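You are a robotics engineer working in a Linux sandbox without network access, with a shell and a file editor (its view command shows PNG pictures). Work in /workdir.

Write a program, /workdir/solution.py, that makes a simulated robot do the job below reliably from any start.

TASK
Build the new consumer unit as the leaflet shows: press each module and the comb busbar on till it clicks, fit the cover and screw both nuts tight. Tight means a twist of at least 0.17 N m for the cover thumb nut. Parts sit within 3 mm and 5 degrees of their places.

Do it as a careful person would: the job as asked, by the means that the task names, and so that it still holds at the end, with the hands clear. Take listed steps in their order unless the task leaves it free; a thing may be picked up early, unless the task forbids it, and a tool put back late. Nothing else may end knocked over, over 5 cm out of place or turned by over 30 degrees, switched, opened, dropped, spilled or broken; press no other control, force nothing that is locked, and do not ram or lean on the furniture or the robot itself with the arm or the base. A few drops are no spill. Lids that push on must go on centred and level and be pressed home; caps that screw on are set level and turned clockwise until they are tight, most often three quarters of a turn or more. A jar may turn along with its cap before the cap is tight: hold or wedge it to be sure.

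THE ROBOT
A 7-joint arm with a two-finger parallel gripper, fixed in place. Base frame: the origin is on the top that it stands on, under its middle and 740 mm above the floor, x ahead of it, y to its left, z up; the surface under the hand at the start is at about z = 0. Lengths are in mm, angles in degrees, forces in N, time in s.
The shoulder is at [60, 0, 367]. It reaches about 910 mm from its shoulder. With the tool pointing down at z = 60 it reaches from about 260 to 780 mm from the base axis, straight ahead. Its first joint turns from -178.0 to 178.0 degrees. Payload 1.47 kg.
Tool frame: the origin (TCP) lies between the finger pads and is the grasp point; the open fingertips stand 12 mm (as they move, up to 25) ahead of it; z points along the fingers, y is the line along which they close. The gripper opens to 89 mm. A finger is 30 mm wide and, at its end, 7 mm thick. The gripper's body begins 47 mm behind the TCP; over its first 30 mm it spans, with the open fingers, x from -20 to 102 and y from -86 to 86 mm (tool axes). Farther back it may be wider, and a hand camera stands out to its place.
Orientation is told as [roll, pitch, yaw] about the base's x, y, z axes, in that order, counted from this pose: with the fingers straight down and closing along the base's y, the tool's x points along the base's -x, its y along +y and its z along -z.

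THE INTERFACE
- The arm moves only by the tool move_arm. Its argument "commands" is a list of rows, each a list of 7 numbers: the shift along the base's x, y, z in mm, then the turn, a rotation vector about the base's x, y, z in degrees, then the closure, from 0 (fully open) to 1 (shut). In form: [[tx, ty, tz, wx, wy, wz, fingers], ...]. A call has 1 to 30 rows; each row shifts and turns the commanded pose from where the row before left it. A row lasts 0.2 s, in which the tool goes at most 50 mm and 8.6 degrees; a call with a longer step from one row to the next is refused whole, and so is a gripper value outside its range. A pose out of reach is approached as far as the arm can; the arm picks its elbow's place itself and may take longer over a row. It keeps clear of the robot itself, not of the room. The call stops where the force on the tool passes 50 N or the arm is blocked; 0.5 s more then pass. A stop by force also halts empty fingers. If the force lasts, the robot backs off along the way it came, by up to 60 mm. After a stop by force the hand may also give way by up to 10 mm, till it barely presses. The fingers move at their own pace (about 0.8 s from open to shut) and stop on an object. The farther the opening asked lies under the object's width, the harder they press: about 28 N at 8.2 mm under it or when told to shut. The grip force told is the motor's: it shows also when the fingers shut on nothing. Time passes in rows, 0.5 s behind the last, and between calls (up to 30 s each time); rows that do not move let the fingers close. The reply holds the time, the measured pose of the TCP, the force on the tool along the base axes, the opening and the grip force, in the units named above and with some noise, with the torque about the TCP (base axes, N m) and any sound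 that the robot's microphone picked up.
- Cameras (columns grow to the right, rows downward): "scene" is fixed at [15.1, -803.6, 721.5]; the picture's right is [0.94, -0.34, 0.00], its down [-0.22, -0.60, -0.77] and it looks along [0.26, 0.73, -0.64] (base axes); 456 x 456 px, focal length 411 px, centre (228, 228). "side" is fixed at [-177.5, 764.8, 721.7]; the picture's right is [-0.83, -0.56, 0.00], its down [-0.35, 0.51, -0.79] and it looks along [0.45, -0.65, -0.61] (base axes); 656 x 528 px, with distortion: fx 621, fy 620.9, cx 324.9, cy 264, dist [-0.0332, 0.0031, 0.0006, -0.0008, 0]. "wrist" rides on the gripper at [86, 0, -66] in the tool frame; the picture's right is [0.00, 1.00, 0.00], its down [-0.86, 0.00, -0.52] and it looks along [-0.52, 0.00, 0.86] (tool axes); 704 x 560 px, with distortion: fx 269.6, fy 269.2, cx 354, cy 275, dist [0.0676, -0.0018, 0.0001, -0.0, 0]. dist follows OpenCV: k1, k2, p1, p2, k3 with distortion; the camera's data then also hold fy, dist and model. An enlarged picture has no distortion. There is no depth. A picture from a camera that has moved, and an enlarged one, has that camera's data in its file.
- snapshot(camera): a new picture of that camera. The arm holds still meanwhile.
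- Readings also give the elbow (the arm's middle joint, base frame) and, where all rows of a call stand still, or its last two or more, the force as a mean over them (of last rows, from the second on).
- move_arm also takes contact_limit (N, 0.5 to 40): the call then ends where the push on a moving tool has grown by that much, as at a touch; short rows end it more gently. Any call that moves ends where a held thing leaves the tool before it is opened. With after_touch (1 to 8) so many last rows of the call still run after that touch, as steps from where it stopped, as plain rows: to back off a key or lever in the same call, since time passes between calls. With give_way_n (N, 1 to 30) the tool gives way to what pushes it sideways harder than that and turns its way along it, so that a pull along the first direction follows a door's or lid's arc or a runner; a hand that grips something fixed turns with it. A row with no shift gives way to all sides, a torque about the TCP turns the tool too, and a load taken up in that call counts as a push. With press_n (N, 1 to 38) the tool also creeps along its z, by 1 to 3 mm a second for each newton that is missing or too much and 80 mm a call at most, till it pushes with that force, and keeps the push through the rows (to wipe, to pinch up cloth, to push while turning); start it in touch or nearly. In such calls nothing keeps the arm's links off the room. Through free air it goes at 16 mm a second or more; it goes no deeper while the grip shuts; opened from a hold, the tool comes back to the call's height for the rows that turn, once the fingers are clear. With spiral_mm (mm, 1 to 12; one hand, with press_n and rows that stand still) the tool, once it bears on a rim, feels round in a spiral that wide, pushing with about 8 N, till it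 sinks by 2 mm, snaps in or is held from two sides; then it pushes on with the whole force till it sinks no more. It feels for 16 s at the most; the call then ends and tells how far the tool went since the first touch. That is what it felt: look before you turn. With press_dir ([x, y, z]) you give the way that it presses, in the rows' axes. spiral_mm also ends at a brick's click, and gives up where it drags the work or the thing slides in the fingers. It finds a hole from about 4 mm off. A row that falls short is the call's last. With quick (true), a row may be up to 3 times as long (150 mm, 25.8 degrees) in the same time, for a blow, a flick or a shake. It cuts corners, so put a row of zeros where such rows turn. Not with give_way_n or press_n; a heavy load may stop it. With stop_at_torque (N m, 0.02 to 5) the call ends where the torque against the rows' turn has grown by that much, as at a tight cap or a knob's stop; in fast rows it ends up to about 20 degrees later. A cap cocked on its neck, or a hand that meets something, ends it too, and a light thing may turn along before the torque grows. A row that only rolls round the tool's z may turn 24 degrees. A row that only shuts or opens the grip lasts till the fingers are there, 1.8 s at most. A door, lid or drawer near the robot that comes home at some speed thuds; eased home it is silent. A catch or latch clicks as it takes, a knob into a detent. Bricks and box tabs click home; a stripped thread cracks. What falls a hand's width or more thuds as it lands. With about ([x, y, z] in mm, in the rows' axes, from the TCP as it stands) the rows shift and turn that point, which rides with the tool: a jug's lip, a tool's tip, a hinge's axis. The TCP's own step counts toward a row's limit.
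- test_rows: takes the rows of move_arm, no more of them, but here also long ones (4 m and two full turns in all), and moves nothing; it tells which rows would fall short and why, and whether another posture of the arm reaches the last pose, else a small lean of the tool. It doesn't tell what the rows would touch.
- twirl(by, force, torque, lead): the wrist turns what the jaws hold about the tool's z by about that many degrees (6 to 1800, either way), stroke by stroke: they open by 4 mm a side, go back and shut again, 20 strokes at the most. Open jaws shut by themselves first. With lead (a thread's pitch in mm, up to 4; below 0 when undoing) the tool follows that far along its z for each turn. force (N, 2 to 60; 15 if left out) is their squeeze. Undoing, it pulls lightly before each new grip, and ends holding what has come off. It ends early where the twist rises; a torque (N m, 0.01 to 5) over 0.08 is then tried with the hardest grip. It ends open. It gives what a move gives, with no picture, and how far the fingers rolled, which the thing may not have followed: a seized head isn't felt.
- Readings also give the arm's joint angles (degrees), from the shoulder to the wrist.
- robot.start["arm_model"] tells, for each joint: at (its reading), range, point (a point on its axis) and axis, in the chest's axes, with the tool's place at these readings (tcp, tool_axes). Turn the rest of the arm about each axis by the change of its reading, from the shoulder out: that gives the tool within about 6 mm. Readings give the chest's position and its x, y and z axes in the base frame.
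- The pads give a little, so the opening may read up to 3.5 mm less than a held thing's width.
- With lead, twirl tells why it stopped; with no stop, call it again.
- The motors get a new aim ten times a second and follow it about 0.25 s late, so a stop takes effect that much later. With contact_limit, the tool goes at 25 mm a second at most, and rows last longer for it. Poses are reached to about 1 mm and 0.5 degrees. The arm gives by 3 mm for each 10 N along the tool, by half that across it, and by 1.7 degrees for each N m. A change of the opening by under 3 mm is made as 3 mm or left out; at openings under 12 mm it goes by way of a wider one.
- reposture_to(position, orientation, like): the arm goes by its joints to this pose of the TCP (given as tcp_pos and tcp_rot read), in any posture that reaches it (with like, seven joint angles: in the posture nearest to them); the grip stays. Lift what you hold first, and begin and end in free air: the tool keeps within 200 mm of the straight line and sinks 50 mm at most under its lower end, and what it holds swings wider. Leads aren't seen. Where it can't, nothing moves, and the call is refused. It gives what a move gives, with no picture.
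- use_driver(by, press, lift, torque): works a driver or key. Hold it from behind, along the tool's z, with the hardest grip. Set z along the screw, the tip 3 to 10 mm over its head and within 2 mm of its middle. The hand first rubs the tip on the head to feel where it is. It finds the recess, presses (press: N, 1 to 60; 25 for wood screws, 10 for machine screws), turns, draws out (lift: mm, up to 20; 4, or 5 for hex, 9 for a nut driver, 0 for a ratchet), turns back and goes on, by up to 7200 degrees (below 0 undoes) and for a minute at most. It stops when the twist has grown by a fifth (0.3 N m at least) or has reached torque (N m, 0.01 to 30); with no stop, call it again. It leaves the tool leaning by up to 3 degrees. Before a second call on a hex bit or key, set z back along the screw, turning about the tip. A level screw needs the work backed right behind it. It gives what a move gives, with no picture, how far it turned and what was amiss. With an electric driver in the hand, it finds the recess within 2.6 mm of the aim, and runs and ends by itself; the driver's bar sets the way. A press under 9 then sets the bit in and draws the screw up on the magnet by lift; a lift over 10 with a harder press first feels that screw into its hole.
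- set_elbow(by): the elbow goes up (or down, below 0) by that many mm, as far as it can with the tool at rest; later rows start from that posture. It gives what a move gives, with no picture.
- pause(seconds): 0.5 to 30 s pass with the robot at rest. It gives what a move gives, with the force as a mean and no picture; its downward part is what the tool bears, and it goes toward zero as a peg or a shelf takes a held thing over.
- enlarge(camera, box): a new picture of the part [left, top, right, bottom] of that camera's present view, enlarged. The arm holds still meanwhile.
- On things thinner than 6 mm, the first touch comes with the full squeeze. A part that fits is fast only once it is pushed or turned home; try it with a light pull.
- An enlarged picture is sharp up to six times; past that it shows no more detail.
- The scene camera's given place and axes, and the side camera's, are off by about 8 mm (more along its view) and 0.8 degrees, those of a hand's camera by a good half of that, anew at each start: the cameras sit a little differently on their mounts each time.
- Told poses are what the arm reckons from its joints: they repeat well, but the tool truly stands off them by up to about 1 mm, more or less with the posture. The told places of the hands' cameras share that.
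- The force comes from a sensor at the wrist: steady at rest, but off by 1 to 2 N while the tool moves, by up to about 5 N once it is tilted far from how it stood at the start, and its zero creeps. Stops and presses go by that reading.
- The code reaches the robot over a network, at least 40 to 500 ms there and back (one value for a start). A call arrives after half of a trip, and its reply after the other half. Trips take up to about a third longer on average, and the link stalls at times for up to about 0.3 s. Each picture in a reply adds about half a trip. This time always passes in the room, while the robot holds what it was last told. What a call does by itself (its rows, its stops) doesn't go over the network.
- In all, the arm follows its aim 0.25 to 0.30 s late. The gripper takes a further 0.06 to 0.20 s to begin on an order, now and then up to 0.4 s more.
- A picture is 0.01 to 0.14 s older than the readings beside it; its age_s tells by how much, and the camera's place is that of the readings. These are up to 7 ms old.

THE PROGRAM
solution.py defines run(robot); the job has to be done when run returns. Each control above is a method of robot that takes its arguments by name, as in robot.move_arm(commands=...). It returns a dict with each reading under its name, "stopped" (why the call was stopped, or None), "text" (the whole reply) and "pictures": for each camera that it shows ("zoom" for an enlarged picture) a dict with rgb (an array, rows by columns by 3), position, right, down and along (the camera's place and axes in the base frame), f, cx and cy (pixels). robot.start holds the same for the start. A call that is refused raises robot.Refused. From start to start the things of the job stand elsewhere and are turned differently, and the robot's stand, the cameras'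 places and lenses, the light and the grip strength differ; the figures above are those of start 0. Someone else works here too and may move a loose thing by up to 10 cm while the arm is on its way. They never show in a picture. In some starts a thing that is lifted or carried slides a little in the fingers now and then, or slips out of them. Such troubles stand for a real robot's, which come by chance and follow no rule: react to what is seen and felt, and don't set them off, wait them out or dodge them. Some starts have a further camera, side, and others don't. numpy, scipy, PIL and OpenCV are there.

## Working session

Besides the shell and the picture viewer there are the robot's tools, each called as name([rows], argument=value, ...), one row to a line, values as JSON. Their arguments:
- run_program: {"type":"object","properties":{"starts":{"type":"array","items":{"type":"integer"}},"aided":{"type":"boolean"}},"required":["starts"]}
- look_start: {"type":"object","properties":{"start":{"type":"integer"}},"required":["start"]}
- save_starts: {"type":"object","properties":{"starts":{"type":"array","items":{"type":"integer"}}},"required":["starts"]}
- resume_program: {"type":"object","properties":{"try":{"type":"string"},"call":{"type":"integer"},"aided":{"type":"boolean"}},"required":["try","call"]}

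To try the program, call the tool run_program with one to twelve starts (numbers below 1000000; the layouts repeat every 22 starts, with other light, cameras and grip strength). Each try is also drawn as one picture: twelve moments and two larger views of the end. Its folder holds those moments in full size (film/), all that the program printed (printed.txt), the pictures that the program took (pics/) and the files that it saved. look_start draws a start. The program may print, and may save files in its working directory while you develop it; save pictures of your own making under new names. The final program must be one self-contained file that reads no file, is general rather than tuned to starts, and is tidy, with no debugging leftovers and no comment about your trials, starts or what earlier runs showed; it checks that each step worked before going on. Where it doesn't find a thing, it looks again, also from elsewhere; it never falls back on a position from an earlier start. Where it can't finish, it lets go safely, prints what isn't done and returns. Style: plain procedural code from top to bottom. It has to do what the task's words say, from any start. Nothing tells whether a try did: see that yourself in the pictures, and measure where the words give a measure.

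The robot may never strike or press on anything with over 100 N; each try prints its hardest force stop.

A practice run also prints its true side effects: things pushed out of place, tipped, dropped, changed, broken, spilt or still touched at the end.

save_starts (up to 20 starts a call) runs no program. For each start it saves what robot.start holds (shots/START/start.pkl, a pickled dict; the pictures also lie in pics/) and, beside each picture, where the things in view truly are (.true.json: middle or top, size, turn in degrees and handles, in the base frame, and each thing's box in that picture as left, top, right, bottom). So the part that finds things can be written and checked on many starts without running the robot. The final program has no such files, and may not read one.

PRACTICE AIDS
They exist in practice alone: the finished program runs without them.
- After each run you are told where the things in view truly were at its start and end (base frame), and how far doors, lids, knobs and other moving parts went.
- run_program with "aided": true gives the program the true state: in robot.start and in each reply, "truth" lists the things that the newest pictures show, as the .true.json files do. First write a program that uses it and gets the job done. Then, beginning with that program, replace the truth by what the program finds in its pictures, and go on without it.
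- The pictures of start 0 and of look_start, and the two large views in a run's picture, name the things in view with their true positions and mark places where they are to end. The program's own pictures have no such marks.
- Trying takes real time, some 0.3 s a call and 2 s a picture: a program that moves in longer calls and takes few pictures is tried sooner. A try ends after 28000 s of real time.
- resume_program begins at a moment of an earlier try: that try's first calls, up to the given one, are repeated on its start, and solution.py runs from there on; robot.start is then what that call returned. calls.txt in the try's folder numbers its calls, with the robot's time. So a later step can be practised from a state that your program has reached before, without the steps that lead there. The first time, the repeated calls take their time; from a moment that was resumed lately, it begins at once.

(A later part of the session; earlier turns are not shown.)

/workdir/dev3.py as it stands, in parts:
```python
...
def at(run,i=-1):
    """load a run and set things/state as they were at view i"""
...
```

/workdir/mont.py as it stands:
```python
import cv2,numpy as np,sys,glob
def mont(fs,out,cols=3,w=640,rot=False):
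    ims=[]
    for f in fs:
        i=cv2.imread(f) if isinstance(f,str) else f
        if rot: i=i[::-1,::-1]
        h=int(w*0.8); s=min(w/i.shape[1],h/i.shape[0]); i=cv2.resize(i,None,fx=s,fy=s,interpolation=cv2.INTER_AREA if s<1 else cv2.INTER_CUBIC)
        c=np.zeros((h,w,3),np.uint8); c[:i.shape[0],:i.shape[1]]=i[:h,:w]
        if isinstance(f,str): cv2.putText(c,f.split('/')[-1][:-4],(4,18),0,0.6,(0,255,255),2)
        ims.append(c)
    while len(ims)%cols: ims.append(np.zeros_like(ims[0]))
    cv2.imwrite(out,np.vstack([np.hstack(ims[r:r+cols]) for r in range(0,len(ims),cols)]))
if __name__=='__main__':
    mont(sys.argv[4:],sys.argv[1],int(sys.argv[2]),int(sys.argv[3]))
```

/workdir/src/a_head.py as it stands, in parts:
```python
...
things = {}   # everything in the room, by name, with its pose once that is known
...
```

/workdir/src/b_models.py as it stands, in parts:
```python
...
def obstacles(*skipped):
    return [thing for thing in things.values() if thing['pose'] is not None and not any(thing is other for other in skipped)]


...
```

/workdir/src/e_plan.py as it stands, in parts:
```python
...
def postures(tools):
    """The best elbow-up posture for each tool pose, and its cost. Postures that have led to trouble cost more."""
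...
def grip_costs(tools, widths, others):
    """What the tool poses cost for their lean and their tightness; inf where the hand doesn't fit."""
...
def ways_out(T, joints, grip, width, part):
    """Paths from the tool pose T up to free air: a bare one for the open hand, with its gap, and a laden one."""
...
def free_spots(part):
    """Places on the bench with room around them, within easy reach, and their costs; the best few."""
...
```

```bash
cd /workdir; cat > t2.py <<'E'
from dev3 import *
V,t=at('022_start121',90); part=things['blanking module']; g=part['grips']; print(part['pose'])
tools=part['pose']@g['tool']; c=grip_costs(tools,g['width'],obstacles(part)); ok=np.flatnonzero(np.isfinite(c)&(g['width']==45)&(g['tool'][:,2,2]<-0.2)); print(len(c),len(ok))
j,e=postures(tools[ok])
for n,k in enumerate(ok):
    w=np.isfinite(e[n]) and ways_out(tools[k],j[n],g['tool'][k],g['width'][k],part)
    print(g['width'][k],tools[k][:3,3],tools[k][:3,2],tools[k][:3,0],round(c[k],2),j[n].round(),round(e[n],2),bool(w))
print(free_spots(part))
E
python3 t2.py | cut -c1-170 | head -40
```

```text
[[ -0.     0.5   -0.87  87.6 ]
 [  0.    -0.87  -0.5  396.39]
 [ -1.    -0.     0.     8.81]
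 [  0.     0.     0.     1.  ]]
1964 18
45.0 [ 25.52 360.57  32.97] [ 0.22  0.13 -0.97] [0.84 0.48 0.26] 0.48 [ 93.  26.  -0. 144. -76.  14. 138.] 0.76 True
45.0 [ 26.08 360.89  30.56] [ 0.22  0.13 -0.97] [0.84 0.48 0.26] 0.55 [ 93.  26.  -0. 144. -77.  14. 138.] 0.77 True
45.0 [ 26.64 361.21  28.14] [ 0.22  0.13 -0.97] [0.84 0.48 0.26] 0.8 [ 93.  27.  -0. 143. -77.  14. 139.] 0.79 True
45.0 [ 26.93 361.38  32.45] [ 0.43  0.25 -0.87] [0.75 0.43 0.5 ] 0.8 [126.  43.  -0. 132. 103. -31.  -9.] 0.94 False
45.0 [ 33.3  365.06  36.7 ] [ 0.43  0.25 -0.87] [0.75 0.43 0.5 ] 0.72 [125.  43.  -0. 133. 103. -31. -10.] 0.93 False
45.0 [ 27.24 361.56  34.12] [ 0.61  0.35 -0.71] [0.61 0.35 0.71] 1.19 [133.  53.  -0. 128. 102. -45.   2.] 0.88 False
45.0 [ 28.77 362.44  32.35] [ 0.61  0.35 -0.71] [0.61 0.35 0.71] 1.24 [133.  54.  -0. 128. 101. -45.   2.] 0.87 False
45.0 [ 21.95 358.51  29.82] [ 0.75  0.43 -0.5 ] [0.43 0.25 0.87] 3.01 [138.  67.  -0. 118. 105. -59.   5.] 0.96 False
45.0 [ 23.83 359.59  28.57] [ 0.75  0.43 -0.5 ] [0.43 0.25 0.87] 2.52 [138.  67.  -0. 118. 105. -59.   5.] 0.95 False
45.0 [ 25.7  360.68  27.32] [ 0.75  0.43 -0.5 ] [0.43 0.25 0.87] 2.39 [137.  67.  -0. 118. 105. -59.   6.] 0.94 False
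45.0 [ 27.2  361.54  26.32] [ 0.75  0.43 -0.5 ] [0.43 0.25 0.87] 2.46 [137.  67.  -0. 118. 104. -59.   6.] 0.94 False
45.0 [ 27.24 361.56  34.12] [ 0.61  0.35 -0.71] [-0.61 -0.35 -0.71] 1.33 [114.  31.  -0. 142. -88.  45. -11.] 0.66 False
45.0 [ 28.77 362.44  32.35] [ 0.61  0.35 -0.71] [-0.61 -0.35 -0.71] 1.57 [114.  31.  -0. 141. -89.  45. -10.] 0.67 False
45.0 [ 33.3  365.06  36.7 ] [ 0.43  0.25 -0.87] [-0.75 -0.43 -0.5 ] 0.72 [102.  26.  -0. 143. -89.  28. -22.] 0.72 False
45.0 [ 26.93 361.38  32.45] [ 0.43  0.25 -0.87] [-0.75 -0.43 -0.5 ] 0.8 [103.  27.  -0. 143. -88.  29. -21.] 0.71 False
45.0 [ 25.52 360.57  32.97] [ 0.22  0.13 -0.97] [-0.84 -0.48 -0.26] 0.48 [ 93.  26.  -0. 144. -76.  14. -42.] 0.74 True
45.0 [ 26.08 360.89  30.56] [ 0.22  0.13 -0.97] [-0.84 -0.48 -0.26] 0.55 [ 93.  26.  -0. 144. -77.  14. -42.] 0.75 True
45.0 [ 26.64 361.21  28.14] [ 0.22  0.13 -0.97] [-0.84 -0.48 -0.26] 0.8 [ 93.  27.  -0. 143. -77.  14. -41.] 0.76 True
[(array([ 60, 380,   0]), np.float64(1.5995755080387404)), (array([120, 320,   0]), np.float64(1.9686189319747007)), (array([ 30, 470,   0]), np.float64(2.189058436241427
```

```bash
cd /workdir; ls; cat build.sh; wc -l src/*.py
```

```text
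D0.npy
build.sh
crop.py
d0.npy
dev.py
dev2.py
dev3.py
ins.py
leaf.py
mont.py
moved.py
old
pics
refind.py
runs
shots
show.sh
solution.py
src
start0
sure.py
t1.py
t2.py
tr.py
truth.txt
v
#!/bin/sh
# build.sh [dev files...] : concatenates the sources into solution.py
cd /workdir; cat src/[a-h]_*.py "$@" > solution.py
   62 src/a_head.py
  192 src/b_models.py
  170 src/c_vision.py
  187 src/d_detect.py
  316 src/e_plan.py
  111 src/f_motion.py
  113 src/g_steps.py
  293 src/h_job.py
   22 src/y_exp.py
   16 src/y_res.py
   19 src/y_run.py
   58 src/z_dev.py
 1559 total
```

```bash
cd /workdir; cat src/a_head.py src/b_models.py src/c_vision.py
```

```text
"""Build the consumer unit: eight modules, the comb busbar, the cover and two thumb nuts.

Every part is modelled by coloured boxes and cylinders. The models are found in the hand
camera's pictures, fitted to their edges, and used to plan grasps and clear paths.
Lengths are in mm and angles in degrees; poses are 4 x 4 matrices in the base frame.
"""
import itertools

import cv2
import numpy as np
from scipy.spatial import ConvexHull
from scipy.spatial.transform import Rotation

things = {}   # everything in the room, by name, with its pose once that is known
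state = {}    # the robot's last readings and the camera's calibration
SURE = 0.42   # the least score at which a thing counts as seen


# ---------------------------------------------------------------- poses

def rot(x=0.0, y=0.0, z=0.0):
    return Rotation.from_rotvec([x, y, z], degrees=True).as_matrix()


def pose(R=np.eye(3), p=(0, 0, 0)):
    T = np.eye(4)
    T[:3, :3], T[:3, 3] = R, p
    return T


def shift(x=0.0, y=0.0, z=0.0):
    return pose(p=(x, y, z))


def turn(x=0.0, y=0.0, z=0.0):
    return pose(rot(x, y, z))


def inv(T):
    return np.linalg.inv(T)


def apply(T, points):
    return np.asarray(points, float) @ T[:3, :3].T + T[:3, 3]


def unit(v):
    return v / np.maximum(np.linalg.norm(v, axis=-1, keepdims=True), 1e-9)


def rotvec(R):
    return Rotation.from_matrix(R).as_rotvec(degrees=True)


def apart(A, B):
    """Distance and angle between two poses."""
    return np.linalg.norm(A[:3, 3] - B[:3, 3]), np.linalg.norm(rotvec(A[:3, :3] @ B[:3, :3].T))


def heading(T):
    return np.degrees(np.arctan2(T[1, 0], T[0, 0]))


# ---------------------------------------------------------------- models

BLANK = 'blanking module'
# Along the rail: each module's place, its ways and its toggle's colour.
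MODULES = {'isolator': (-72, 2, 'red'), 'earth leakage breaker': (-36, 2, 'black'), 'purple breaker': (-9, 1, 'purple'),
           'blue breaker': (9, 1, 'blue'), 'orange breaker': (27, 1, 'orange'), 'yellow breaker': (45, 1, 'yellow'),
           'green breaker': (63, 1, 'green'), BLANK: (81, 1, None)}
NUTS = {'left nut': -113, 'right nut': 113}
PAINTS = {'wood': (128, 107, 85), 'pine': (165, 137, 102), 'groove': (70, 55, 40), 'white': (178, 177, 177), 'black': (50, 50, 52), 'slate': (76, 77, 83),
          'grey': (124, 128, 134), 'brass': (175, 145, 75), 'copper': (125, 75, 55), 'handle': (85, 108, 133),
          'red': (185, 75, 75), 'purple': (112, 82, 150), 'blue': (75, 108, 180), 'orange': (190, 112, 62),
          'yellow': (210, 195, 80), 'green': (68, 122, 82)}
PAINT = {name: i for i, name in enumerate(PAINTS)}
RGB = np.array(list(PAINTS.values()), float)


def box(x, y, z, paint='white', round_=False):
    """One row of a shape. A range is (from, to), or one number for plus and minus that."""
    x, y, z = (sorted(r) if np.ndim(r) else (-r, r) for r in (x, y, z))
    return np.array([x[0], y[0], z[0], x[1], y[1], z[1], PAINT[paint], round_], float)


def disc(x, y, radius, z, paint):
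    return box((x - radius, x + radius), (y - radius, y + radius), z, paint, True)


def module_shape(ways, colour):
    half = 9 * ways - 0.2
    body = 'white' if colour else 'grey'
    rows = [box(half, 43, (5, 45.9), body), box(half, (-43, -18.2), (0, 5), body), box(half, (18.2, 43), (0, 5), body),
            box(half, 22.5, (45.9, 65.8), body)]
    if colour:
        rows += [box(half - 2.3, (-15.2, -4.8), (65.8, 74.1), colour), box(half - 0.6, (12, 21), (65.8, 66.1), colour),
                 box(half - 1.6, (-22.8, -22.5), (52.2, 63.3), colour)]
        for x in 18 * np.arange(ways) - 9 * (ways - 1):
            rows += [box((x - 4.4, x + 4.4), (-36.5, -33.3), (45.9, 46), 'black'), disc(x, 33, 4, (45.9, 46), 'grey'),
                     box((x - 4.5, x + 4.5), (-43.2, -43), (2, 7), 'black')]
    return np.array(rows)


def unit_shape():
    rows = [box(154, 94, (0, 18), 'wood'), box(130, 73.9, (18, 25.8), 'white'), box(91, 17.5, (25.8, 33.5), 'white')]
    rows += [box((x - 5.5, x + 5.5), 2.5, (33.5, 33.6), 'slate') for x in np.arange(-81, 82, 18)]
    for s, colour in ((-1, 'blue'), (1, 'green')):
        rows += [box(126.4, (67 * s, 70.3 * s), (25.8, 37), 'white'), box((123 * s, 126.4 * s), 70.3, (25.8, 37), 'white'),
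                 box((90.8 * s, 97.7 * s), 15.8, (25.8, 51), 'slate'),
                 disc(113 * s, 0, 7, (25.8, 88.8), 'white'), disc(113 * s, 0, 3, (88.8, 103), 'white'),
                 box((13 * s, 87 * s), (53.8, 62.3), (25.8, 33.5), colour),
                 box((15.2 * s, 84.9 * s), (56, 61), (33.5, 40.3), 'brass'),
                 disc(143 * s, 83, 7.2, (18, 18.4), 'white'), disc(143 * s, -83, 7.2, (18, 18.4), 'white')]
    return np.array(rows)


def cover_shape():
    rows = [box(85.5, (38.1, 53.8), (66.6, 81.2), 'handle')]
    for s in (-1, 1):
        rows += [box(129.4, (23.2 * s, 73.4 * s), (63, 66.6), 'white'), box((91 * s, 129.4 * s), 23.2, (63, 66.6), 'white'),
                 box(129.4, (71 * s, 73.4 * s), (0, 63), 'white'), box((127 * s, 129.4 * s), 71, (0, 63), 'white'),
                 disc(113 * s, 0, 3.9, (66.8, 67), 'black')]
    edges = [-90, -54, -18, 0, 18, 36, 54, 72, 90]
    paints = ['red', 'black', 'purple', 'blue', 'orange', 'yellow', 'green', 'grey']
    rows += [box((a + 1.45, b - 1.45), (-44.4, -31), (67.2, 67.5), p) for a, b, p in zip(edges, edges[1:], paints)]
    return np.array(rows)


def busbar_shape():
    rows = [box(52.8, 5.75, (8.3, 12.7), 'slate'), box(7.8, (-15.6, 3.9), (8.3, 22.3), 'slate')]
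    return np.array(rows + [box((x - 3, x + 3), 0.55, (0, 8.3), 'copper') for x in np.arange(-45, 46, 18)])


def nut_shape():
    return np.array([disc(0, 0, 12.5, (7.6, 20.2), 'black'), disc(0, 0, 8.2, (0, 7.6), 'brass')])


def fingertip(gap):
    """How far the fingertips stand ahead of the TCP."""
    return np.sqrt(55 ** 2 - (gap / 2 - 8.9) ** 2) - 30


def hand_shape(gap):
    """The gripper in its tool frame; the last two rows are the camera and its strut."""
    finger = [(15, (0, 7.5), (-40, 0)), (9, (7, 13), (-40, -8)), (14.5, (0, 20), (-56, -37)),
              (7.5, (12, 36), (-72, -50)), (7.5, (20, 42), (-100, -66))]
    rows = [box(x, s * (gap / 2 + np.array(y)), fingertip(gap) + np.array(z), 'black') for x, y, z in finger for s in (-1, 1)]
    return np.array(rows + [box((-24, 31), 52, (-80, -46), 'white'), box(38, 52, (-185, -80), 'white'),
                            box((-56, -30), 17, (-120, -82), 'black'), box((70, 106), 14, (-100, -63), 'black'),
                            box((37, 80), 6, (-125, -88), 'black')])


def bounds(shape):
    return np.array([shape[:, :3].min(0), shape[:, 3:6].max(0)])


def shifted(shape, offset):
    return shape + np.r_[offset, offset, 0, 0]


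def corners(shape):
    return np.vstack([shape[:, list(columns)] for columns in itertools.product((0, 3), (1, 4), (2, 5))])


def middle(thing):
    return apply(thing['pose'], bounds(thing['shape']).mean(0))


def size_of(thing):
    return np.ptp(bounds(thing['shape']), axis=0).max()


def solid_rows(shape):
    return shape[(shape[:, 3:6] - shape[:, :3]).min(1) > 0.6]


def resting_poses(shape):
    """The poses in which a shape lies still on a level top, its middle over the origin; the steadiest first."""
    solid = solid_rows(shape)
    points = corners(solid)
    weight = np.average((solid[:, :3] + solid[:, 3:6]) / 2, 0, np.prod(solid[:, 3:6] - solid[:, :3], 1))
    rests = []
    for normal in np.unique(ConvexHull(points).equations[:, :3].round(6) + 0.0, axis=0):
        R = Rotation.align_vectors([[0, 0, -1]], [normal])[0].as_matrix()
        around = (points - weight) @ R.T
        height = -around[:, 2].min()
        margin = -ConvexHull(around[around[:, 2] < 0.01 - height, :2]).equations[:, 2].max()
        if margin > 0.1 * height:
            centre = R @ bounds(shape).mean(0)
            rests.append((margin / height, pose(R, (-centre[0], -centre[1], height - (R @ weight)[2]))))
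    return [T for _, T in sorted(rests, key=lambda rest: -rest[0])]


def make_thing(name, shape, paint, rests=None, solid=None):
    return {'name': name, 'shape': shape, 'paint': PAINT[paint], 'pose': None, 'opaque': True,
            'solid': solid_rows(shape) if solid is None else solid, 'rests': rests or resting_poses(shape)}


def make_parts():
    """The things to look for, by name. Modules may also stand in a slotted stand, the busbar in a grooved block."""
    raised = shift(z=8)
    sheet = np.array([box(210, (0, 306), (-3, 0), 'white')])
    prop = np.array([box(210, y, z, 'white') for y, z in (((0, 306), (-40, 0)), ((20, 250), (-100, 0)), ((50, 190), (-170, 0)))])
    block = np.array([box(60, y, (0, z), paint) for y, z, paint in (((-30.2, -2.2), 16, 'pine'), (2.2, 15.8, 'groove'), ((2.2, 19.8), 16, 'pine'))])
    parts = [make_thing('unit', unit_shape(), 'white', [shift()]),
             make_thing('leaflet', sheet, 'white', [shift(y=-78, z=2) @ turn(x=59.2)], prop),
             make_thing('cover', cover_shape(), 'white', [shift()])]
    for name, (_, ways, colour) in MODULES.items():
        shape = module_shape(ways, colour)
        parts.append(make_thing(name, shape, 'white' if colour else 'grey', [raised] + resting_poses(shape)))
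    parts.append(dict(make_thing('block', block, 'pine', [shift(y=5.2)]), opaque=False))
    parts.append(make_thing('busbar', busbar_shape(), 'slate', [raised] + resting_poses(busbar_shape())))
    for name in NUTS:
        parts.append(make_thing(name, nut_shape(), 'black', [shift(), shift(z=20.2) @ turn(x=180), shift(y=10, z=12.5) @ turn(x=90)]))
    return {part['name']: part for part in parts}


def add_fixture(name, rows, T=np.eye(4), opaque=True):
    """Add something to keep clear of. One that isn't opaque is a mere zone, which hides nothing in a picture."""
    things[name] = {'name': name, 'shape': np.array(rows), 'solid': np.array(rows), 'pose': T, 'opaque': opaque}


def obstacles(*skipped):
    return [thing for thing in things.values() if thing['pose'] is not None and not any(thing is other for other in skipped)]


def scenery(*skipped):
    return [thing for thing in obstacles(*skipped) if thing['opaque']]


def clearance(shape, poses, things, limit=40.0):
    """The least gap between a shape and the things, for each pose of the shape; limit where it is wider."""
    poses = np.reshape(poses, (-1, 4, 4))
    gaps = np.full(len(poses), limit)
    half = (shape[:, 3:6] - shape[:, :3]) / 2
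    centres = np.einsum('pij,nj->pni', poses[:, :3, :3], shape[:, :3] + half) + poses[:, None, :3, 3]
    for thing in things:
        R, solid = thing['pose'][:3, :3], thing['solid']
        local, (low, high) = (centres - thing['pose'][:3, 3]) @ R, bounds(solid)
        p, n = np.nonzero(np.linalg.norm(local - local.clip(low, high), axis=2) - np.linalg.norm(half, axis=1) < gaps[:, None])
        size = (solid[:, 3:6] - solid[:, :3]) / 2
        between = local[p, n][:, None] - solid[:, :3] - size
        rough = np.linalg.norm(np.maximum(np.abs(between) - size, 0), axis=2) - np.linalg.norm(half[n], axis=1)[:, None]
        k, m = np.nonzero(rough < gaps[p, None])
        if len(k):
            own = poses[:, :3, :3].transpose(0, 2, 1) @ R
            crossed = unit(np.cross(own[:, :, None], np.eye(3)) + 1e-6).reshape(-1, 9, 3)
            axes = np.concatenate([own, np.broadcast_to(np.eye(3), own.shape), crossed], 1)
            spans, axes = np.abs(axes @ own.transpose(0, 2, 1))[p[k]], axes[p[k]]
            gap = (np.abs(axes @ between[k, m, :, None]) - np.abs(axes) @ size[m, :, None] - spans @ half[n[k], :, None])
            np.minimum.at(gaps, p[k], gap.max(1)[:, 0])
    return gaps



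# ---------------------------------------------------------------- pictures and edge fitting

def cast(shape, origin, rays):
    """Where rays first meet a shape: distance (inf for a miss) and row."""
    rays = np.where(np.abs(rays) < 1e-9, 1e-9, rays)[:, None]
    a, b = (shape[:, :3] - origin) / rays, (shape[:, 3:6] - origin) / rays
    near, far = np.minimum(a, b), np.maximum(a, b)
    for i in np.flatnonzero(shape[:, 7]):
        centre, radius = (shape[i, :2] + shape[i, 3:5]) / 2 - origin[:2], (shape[i, 3] - shape[i, 0]) / 2
        flat = rays[:, 0, :2]
        square = (flat ** 2).sum(1)
        middle = flat @ centre / square
        spread = middle ** 2 - (centre @ centre - radius ** 2) / square
        root = np.sqrt(np.abs(spread)) * np.sign(spread)
        near[:, i, :2], far[:, i, :2] = (middle - root)[:, None], (middle + root)[:, None]
    near, far = near.max(2), far.min(2)
    near[(near >= far) | (near < 0)] = np.inf
    return near.min(1), near.argmin(1)


def trace(things, origin, rays):
    """Distance, paint and index of the first thing on each ray; wood and -1 where there is none."""
    depth, paint, owner = np.full(len(rays), np.inf), np.zeros(len(rays), int), np.full(len(rays), -1)
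    for k, thing in enumerate(things):
        shape, T = thing['shape'], thing['pose']
        low, high = shape[:, :3].min(0), shape[:, 3:6].max(0)
        centre = apply(T, (low + high) / 2) - origin
        close = np.flatnonzero(centre @ centre - (rays @ centre) ** 2 < ((high - low) ** 2).sum() / 4)
        if len(close):
            d, row = cast(shape, apply(inv(T), origin), rays[close] @ T[:3, :3])
            hit = d < depth[close]
            depth[close[hit]], paint[close[hit]], owner[close[hit]] = d[hit], shape[row[hit], 6], k
    return depth, paint, owner


def project(K, camera, points):
    local = (points - camera[:3, 3]) @ camera[:3, :3]
    return local[..., :2] / np.maximum(local[..., 2:], 1e-3) * K[[0, 1], [0, 1]] + K[:2, 2]


def outline(shape, eye, step):
    """Points along a shape's edges with their directions; eye sets the cylinders' flanks."""
    points, tangents = [], []

    def line(a, b):
        length = np.linalg.norm(b - a)
        if length > 1.5:
            n = int(np.clip(length / step, 2, 30))
            points.append(a + (b - a) * ((np.arange(n) + 0.8) / (n + 0.6))[:, None])
            tangents.append(np.tile((b - a) / length, (n, 1)))

    for entry in shape:
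        ends = entry[:6].reshape(2, 3)
        faces = [(0, 1) if size > 0.5 else (1,) for size in ends[1] - ends[0]]
        if entry[7]:
            centre, radius = ends.mean(0)[:2], (ends[1, 0] - ends[0, 0]) / 2
            angles = np.linspace(0, 2 * np.pi, max(10, int(6 * radius / step)), endpoint=False)
            c, s = np.cos(angles), np.sin(angles)
            for z in ends[faces[2], 2]:
                points.append(np.c_[centre[0] + radius * c, centre[1] + radius * s, 0 * c + z])
                tangents.append(np.c_[-s, c, 0 * c])
            away = eye[:2] - centre
            if np.linalg.norm(away) > radius:
                for sign in (-1, 1):
                    angle = np.arctan2(away[1], away[0]) + sign * np.arccos(radius / np.linalg.norm(away))
                    flank = centre + radius * np.array([np.cos(angle), np.sin(angle)])
                    line(np.r_[flank, ends[0, 2]], np.r_[flank, ends[1, 2]])
            continue
        for axis in range(3):
            for corner in itertools.product(*[(0,) if k == axis else faces[k] for k in range(3)]):
                a = ends[corner, [0, 1, 2]]
                b = a.copy()
                b[axis] = ends[1, axis]
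                line(a, b)
    return np.vstack(points), np.vstack(tangents)


def visible_edges(view, camera, shape, T, others, step):
    """The model's edge points that show in a view, with the change of colour expected across each."""
    eye = camera[:3, 3]
    local, tangent = outline(shape, apply(inv(T), eye), step)
    points, tangent = apply(T, local), tangent @ T[:3, :3].T
    uv = project(view['K'], camera, points)
    height, width = view['image'].shape[:2]
    across = np.cross(unit(points - eye), tangent)
    keep = ((uv > 4).all(1) & (uv < (width - 5, height - 5)).all(1) & (np.linalg.norm(across, axis=1) > 0.25))
    local, points, tangent, across = local[keep], points[keep], tangent[keep], unit(across[keep])
    distance = np.linalg.norm(points - eye, axis=1)
    aside = np.maximum(0.3, 0.8 * distance / view['K'][0, 0])[:, None] * across
    things = [{'shape': shape, 'pose': T}] + others
    (d0, p0, o0), (d1, p1, o1) = (trace(things, eye, unit(points + s * aside - eye)) for s in (-1, 1))
    slack = 1 + 6 * np.linalg.norm(aside, axis=1)
    keep = (p0 != p1) & (np.abs(np.minimum(d0, d1) - distance) < slack) & (np.where(d0 < d1, o0, o1) == 0)
    change = RGB[p1] - RGB[p0]
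    change -= 0.75 * change.mean(1, keepdims=True)
    # Shadows on wood are as dark as slate, so there only the change of hue counts.
    by_hue, wood = (np.minimum(p0, p1) <= PAINT['pine']) & (np.maximum(p0, p1) == PAINT['slate']), unit(RGB[PAINT['wood']] * state['white'])
    change[by_hue] -= np.outer(change[by_hue] @ wood, wood)
    return local[keep], tangent[keep] @ T[:3, :3], unit(change[keep])


def match_edges(view, camera, T, edges, reach):
    """Search across each edge point for the expected change of colour, up to reach mm either way.

    Gives each point's pixel normal, the offset found along it in pixels, and that find's strength.
    """
    K, (local, tangent, change) = view['K'], edges
    points = apply(T, local)
    uv = project(K, camera, points)
    along = unit(project(K, camera, points + 0.1 * tangent @ T[:3, :3].T) - uv)
    normal = np.c_[-along[:, 1], along[:, 0]]
    pixel = np.linalg.norm(points - camera[:3, 3], axis=1) / K[0, 0]
    stride = np.maximum(0.5, reach / pixel / 10)
    offsets = stride[:, None] * np.arange(-12, 13)
    profile = 0
    for slide in (-1.5, 0, 1.5):
        at = ((uv + slide * along)[:, None] + offsets[..., None] * normal[:, None]).astype(np.float32)
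        colours = cv2.remap(view['image'], at[..., 0], at[..., 1], cv2.INTER_LINEAR, borderMode=cv2.BORDER_REPLICATE)
        profile = profile + (colours * change[:, None]).sum(2) / 3
    slope = profile[:, 3:-1] - profile[:, 1:-3] + 0.5 * (profile[:, 4:] - profile[:, :-4])
    best = 1 + np.argmax((slope * np.exp(-0.5 * (np.arange(-10, 11) / 8) ** 2))[:, 1:-1], 1)
    every = np.arange(len(best))
    for _ in range(2):
        best = np.clip(best + np.argmax([slope[every, best + k] for k in (-1, 0, 1)], 0) - 1, 1, 19)
    a, b, c = (slope[every, best + k] for k in (-1, 0, 1))
    fraction = np.clip(0.5 * (a - c) / np.minimum(a - 2 * b + c, -1e-6), -1, 1)
    return normal, (best - 10 + fraction) * stride, np.where((b >= a) & (b >= c), b, 0), pixel


def camera_of(view):
    return view['told'] @ state['mount']


def fit(thing, views, others, slack, reaches, axes=np.eye(3), mount_slack=(1e-4, 1e-4)):
    """Move a thing onto its edges in the views. Gives its pose, the share of edges found, and the camera's mount.

    slack: how far it may shift along and turn about the given axes. mount_slack frees the camera's mount as well.
    """
    shape, start, centre = thing['shape'], thing['pose'], middle(thing)
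    step = max(2.0, size_of(thing) / 50)
    prior = np.diag(np.r_[slack, np.repeat(mount_slack, 3), np.full(3 * len(views), 0.3)] ** -2.0)
    x, edges = np.zeros(len(prior)), {}
    for n, reach in enumerate(list(reaches) + [reaches[-1]]):
        T = pose(rot(*axes @ x[3:6]), centre + axes @ x[:3]) @ shift(*-centre) @ start
        mount = state['mount'] @ pose(rot(*x[9:12]), x[6:9])
        H, g, found = prior.copy(), -prior @ x, [np.zeros(1)]
        for i, view in enumerate(views):
            camera = shift(*x[12 + 3 * i:15 + 3 * i]) @ view['told'] @ mount
            if n % 3 == 0:
                edges[i] = visible_edges(view, camera, shape, T, others + view['hand'], step)
            if not len(edges[i][0]):
                continue
            normal, offset, strength, pixel = match_edges(view, camera, T, edges[i], reach)
            points = apply(T, edges[i][0])
            local = apply(inv(camera), points)
            seen = np.c_[normal, -(normal * local[:, :2]).sum(1) / local[:, 2]] / unit(local)[:, 2:]
            across = seen @ camera[:3, :3].T
            J = np.zeros((len(points), len(x)))
            J[:, :3], J[:, 3:6] = across @ axes, np.radians(np.cross(points - centre, across)) @ axes
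            J[:, 6:9], J[:, 9:12], J[:, 12 + 3 * i:15 + 3 * i] = -seen, -np.radians(np.cross(local, seen)), -across
            error, noise = offset * pixel, 0.4 + 0.5 * pixel
            weight = np.clip((strength - 3) / 20, 0, 1) / (1 + (error / (0.3 * (reach + pixel))) ** 2) / noise ** 2
            H += J.T @ (J * weight[:, None])
            g += J.T @ (weight * error)
            found.append((strength > 5) & (np.abs(error) < noise))
        x += np.linalg.solve(H, g)
    return T, np.concatenate(found).mean(), mount
```

```bash
cd /workdir; cat src/d_detect.py
```

```text
# ---------------------------------------------------------------- finding things

def tone(rgb):
    """Red against blue, green against both, and lightness, as logarithms."""
    return np.log(rgb + 8) @ np.array([[1, -0.5, 1 / 3], [0, 1, 1 / 3], [-1, -0.5, 1 / 3]], np.float32)


def likeness(view, paint):
    """How well each pixel of a view suits a paint, from 0 to 1. Shade may darken a paint more than light brightens it."""
    if paint not in view['likeness']:
        wanted, wooden = tone(RGB[paint]), paint <= PAINT['groove']
        vivid = 0 if wooden else np.hypot(*wanted[:2])
        spread = (0.11, 0.04, 0.5 if paint == PAINT['wood'] else 0.25) if wooden else (0.075 + 0.25 * vivid, 0.035 + 0.14 * vivid, 0.33)
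        off = (tone(view['image'] * np.float32(200 / state['white'])) - np.float32(wanted)) / np.float32(spread)
        off[..., 2] = np.maximum(off[..., 2], off[..., 2] * (0.2 if paint == PAINT['black'] else 0.65))
        value = (1 + (off ** 2).sum(2) / 6) ** -3
        view['likeness'][paint] = value if wooden else value * (1 - likeness(view, PAINT['wood']))
    return view['likeness'][paint]


def free_pixels(view, things):
    """1 where a view shows none of the things, else 0."""
    mask, camera = np.ones(view['image'].shape[:2], np.float32), camera_of(view)
    for thing in things + view['hand']:
        for row in thing['shape']:
            points = apply(thing['pose'], corners(row[None]))
            depth = (points - camera[:3, 3]) @ camera[:3, 2]
            if depth.max() > 10:
                uv = project(view['K'], camera, points + np.maximum(10 - depth, 0)[:, None] * camera[:3, 2])
                cv2.fillConvexPoly(mask, cv2.convexHull(uv.round().astype(np.int32)), 0)
    return mask


def top_view(thing, rest):
    """A resting thing as seen from above: patches (paint, area, sample points) and a ring of points around it."""
    points = apply(rest, corners(thing['shape']))
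    step = max(1.5, np.ptp(points, axis=0).max() / 70)
    x, y = np.meshgrid(*[np.arange(points[:, k].min() - 7 * step, points[:, k].max() + 7 * step, step) for k in (0, 1)])
    eye = np.array([0, 0, 1e5])
    rays = unit(np.c_[x.ravel(), y.ravel(), 0 * x.ravel()] - eye)
    depth, paint, owner = trace([{'shape': thing['shape'], 'pose': rest}], eye, rays)
    random, patches = np.random.default_rng(0), []
    for p in np.unique(paint[owner == 0]):
        cells = np.flatnonzero(cv2.erode(((owner == 0) & (paint == p)).reshape(x.shape).astype(np.uint8), np.ones((2, 2))))
        if len(cells) > 3 and (p == thing['paint'] or p not in (PAINT['grey'], PAINT['brass'], PAINT['copper'])):
            some = random.permutation(cells)[:int(1.2 * len(cells) ** 0.5)]
            patches.append((p, len(cells) * step ** 2, eye + depth[some, None] * rays[some]))
    away = cv2.distanceTransform((owner != 0).reshape(x.shape).astype(np.uint8), cv2.DIST_L2, 3)
    ring = random.permutation(np.flatnonzero((away > 2.5) & (away < 5)))[:36]
    return patches, np.c_[x.ravel()[ring], y.ravel()[ring], np.full(len(ring), max(points[:, 2].min(), 0))]


def bench_margin(points):
    """How far inside the bench's outline points lie."""
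    return -(points[..., :2] @ state['bench'][:, :2].T + state['bench'][:, 2]).max(-1)


def find_bench(chart):
    """The outline of the widest stretch of wood on a map, as the equations of its sides."""
    wood = cv2.morphologyEx((layer(chart, PAINT['wood'], 0)[0] > 0.4).astype(np.uint8), cv2.MORPH_OPEN, np.ones((3, 3)))
    _, labels, sizes, _ = cv2.connectedComponentsWithStats(cv2.morphologyEx(wood, cv2.MORPH_CLOSE, np.ones((7, 7))))
    return ConvexHull(chart['grid'][labels == 1 + sizes[1:, cv2.CC_STAT_AREA].argmax()]).equations


def make_map(views, known, centre, radius, cell):
    """A square of the bench, with each view's pixels that the known things leave free."""
    ticks = np.arange(-radius, radius, cell)
    grid = np.stack(np.meshgrid(centre[0] + ticks, centre[1] + ticks), 2).astype(np.float32)
    return {'views': views, 'free': [free_pixels(view, known) for view in views], 'grid': grid, 'cell': cell,
            'bench': bench_margin(grid) > 15, 'layers': {}}


def layer(chart, paint, z):
    """The mean and the least likeness to a paint, over the views, of the map's points at height z."""
    key = (paint, 4 * round(z / 4))
    if key not in chart['layers']:
        grid, cell = chart['grid'], chart['cell']
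        total, count, least = 0.15, 0.5, np.ones(grid.shape[:2], np.float32)
        for view, free in zip(chart['views'], chart['free']):
            camera = inv(camera_of(view))
            warp = view['K'] @ np.c_[cell * camera[:3, :2], apply(camera, [*grid[0, 0], key[1]])]
            value, shown = (cv2.warpPerspective(image, warp, grid.shape[:2], flags=cv2.INTER_LINEAR | cv2.WARP_INVERSE_MAP)
                            for image in (likeness(view, paint), free))
            total, count, least = total + value * shown, count + shown, np.minimum(least, value + 1 - shown)
        chart['layers'][key] = total / count, np.where(count > 1, least, 0.4)
    return chart['layers'][key]


def guesses(thing, rest, chart):
    """The likeliest poses of a thing in one resting pose, with their scores."""
    patches, ring = top_view(thing, rest)
    cell, size, radius = chart['cell'], len(chart['grid']), np.linalg.norm(ring[:, :2], axis=1).max()
    paint, area, body = max(patches, key=lambda patch: patch[1])
    rough = cv2.blur(layer(chart, paint, np.median(body[:, 2]))[0], (int(1.6 * radius / cell) | 1,) * 2)
    likely = (rough > 0.4 * area / (1.6 * radius) ** 2) & chart['bench']
    stride = 2 if likely.sum() > 5000 and radius > 40 else 1
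    v, u = np.nonzero(likely[::stride, ::stride])
    if not len(u):
        return []
    at, yaws = (v * size + u) * stride, np.arange(0, 360, 7.5)
    cos, sin = np.cos(np.radians(yaws))[:, None], np.sin(np.radians(yaws))[:, None]

    def mean(points, paint, kind):
        offsets = [np.round((x * sin + y * cos) / cell) * size + np.round((x * cos - y * sin) / cell) for x, y, _ in points]
        return sum(layer(chart, paint, z)[kind].take(at + offset.astype(int), mode='clip')
                   for offset, z in zip(offsets, points[:, 2])) / len(points)

    scores = area ** 0.35 * np.log(1.03 - mean(ring, paint, 1))
    for p, extent, points in patches:
        common = 0.08 if np.hypot(*tone(RGB[p])[:2]) > 0.4 else 0.3
        scores += extent ** 0.35 * np.log((0.03 + mean(points, p, 0)) / common)
    places, found = chart['grid'].reshape(-1, 2)[at], []
    for _ in range(4):
        k, i = np.unravel_index(scores.argmax(), scores.shape)
        found.append((scores[k, i], shift(*places[i]) @ turn(z=yaws[k]) @ rest))
        alike = np.cos(np.radians(yaws - yaws[k])) > (-2 if thing['shape'][:, 7].all() else 0.5)
        scores[np.ix_(alike, np.linalg.norm(places - places[i], axis=1) < 0.6 * radius)] = -np.inf
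    return found


def agreement(thing, views, others):
    """How well the views' colours suit a thing at its pose, from 0 to 1; small paints count for much, a hidden thing for little."""
    sums, counts, shown = np.zeros(len(RGB)), np.zeros(len(RGB)), 0.0
    for view in views:
        camera, K = camera_of(view), view['K']
        uv = project(K, camera, apply(thing['pose'], corners(thing['shape'])))
        u, v = (a.ravel().round().astype(int) for a in np.meshgrid(*np.linspace(uv.min(0), uv.max(0), 45).T))
        rays = unit(np.c_[u, v, np.ones(len(u))] @ inv(K).T) @ camera[:3, :3].T
        depth, paint, _ = trace([thing], camera[:3, 3], rays)
        seen = np.isfinite(depth) & (u >= 0) & (v >= 0) & (u < view['image'].shape[1]) & (v < view['image'].shape[0])
        seen[seen] = depth[seen] < trace(others + view['hand'], camera[:3, 3], rays[seen])[0]
        shown = max(shown, seen.sum() / max(np.isfinite(depth).sum(), 1))
        for p in np.unique(paint[seen]):
            cells = seen & (paint == p)
            sums[p] += likeness(view, p)[v[cells], u[cells]].sum()
            counts[p] += cells.sum()
    counts[PAINT['copper']] = 0
    weights = counts ** 0.35 * (counts > 0.004 * counts.sum())
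    return min(1, 2 * shown) * np.exp(weights @ np.log(0.03 + sums / np.maximum(counts, 1)) / max(weights.sum(), 1))


def best_views(thing, views, count=3):
    """The views that show a thing largest and most of it."""
    def worth(view):
        camera, size = camera_of(view), np.array(view['image'].shape[1::-1])
        uv = project(view['K'], camera, apply(thing['pose'], corners(thing['shape'])))
        return ((uv > 0) & (uv < size * (1, 0.9))).all(1).mean() * view['K'][0, 0] / np.linalg.norm(camera[:3, 3] - middle(thing))
    return sorted(views, key=worth, reverse=True)[:count]


def in_block(thing, T):
    """The busbar stands upright on the bench only in its grooved block."""
    return thing['name'] == 'busbar' and T[2, 2] > 0.95 and T[2, 3] < 40


def judge(thing, T, views, others, reach):
    """Fit a thing that rests about at T. Gives how sure it is, from 0 to 1, and the pose."""
    trial = dict(thing, pose=T)
    if in_block(thing, T):
        trial['shape'] = np.vstack([thing['shape'], shifted(things['block']['shape'], (0, 0, -8))])
    views = best_views(trial, views)
    trial['pose'], edges, _ = fit(trial, views, others, (reach, reach, state['height_slack'], 0.3, 0.3, 6), reach * np.array([1, 0.8, 0.6, 0.4, 0.3]))
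    return np.sqrt(edges * agreement(trial, views, others)), trial['pose']


def plausible(thing, T, others):
    """Nothing stands inside another thing, the block not even in a stand, and the leaflet faces the robot."""
    if thing['name'] == 'leaflet' and T[:2, 2] @ T[:2, 3] > 0:
        return False
    return clearance(thing['solid'], T, obstacles(thing) if thing['name'] == 'block' else others)[0] > -max(8, size_of(thing) / 10)


def search(thing, chart, others, rests):
    """A thing's likeliest pose on a map, and how sure that is; the best find is tried again turned and shifted a little."""
    size = size_of(thing)
    reach, poses = max(2 * chart['cell'], size / 14), [] if thing['pose'] is None else [thing['pose']]
    for rest in rests:
        poses += [T for score, T in guesses(thing, rest, chart) if score > -3]
    poses, best = [T for T in poses if plausible(thing, T, others)], (0.0, None)
    for _ in range(3):
        sure, T = max([best] + [judge(thing, T, chart['views'], others, reach) for T in poses], key=lambda found: found[0])
        if sure < best[0] + 0.03:
            break
        best, centre = (sure, T), pose(rot(z=heading(T)), middle(dict(thing, pose=T)))
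        nudges = [np.eye(4), turn(z=12), turn(z=-12)] + [shift(*(s * size / 9 * np.eye(3)[k])) for s in (-1, 1) for k in (0, 1)]
        poses = [centre @ nudge @ inv(centre) @ T for nudge in nudges]
    return sure, T
```

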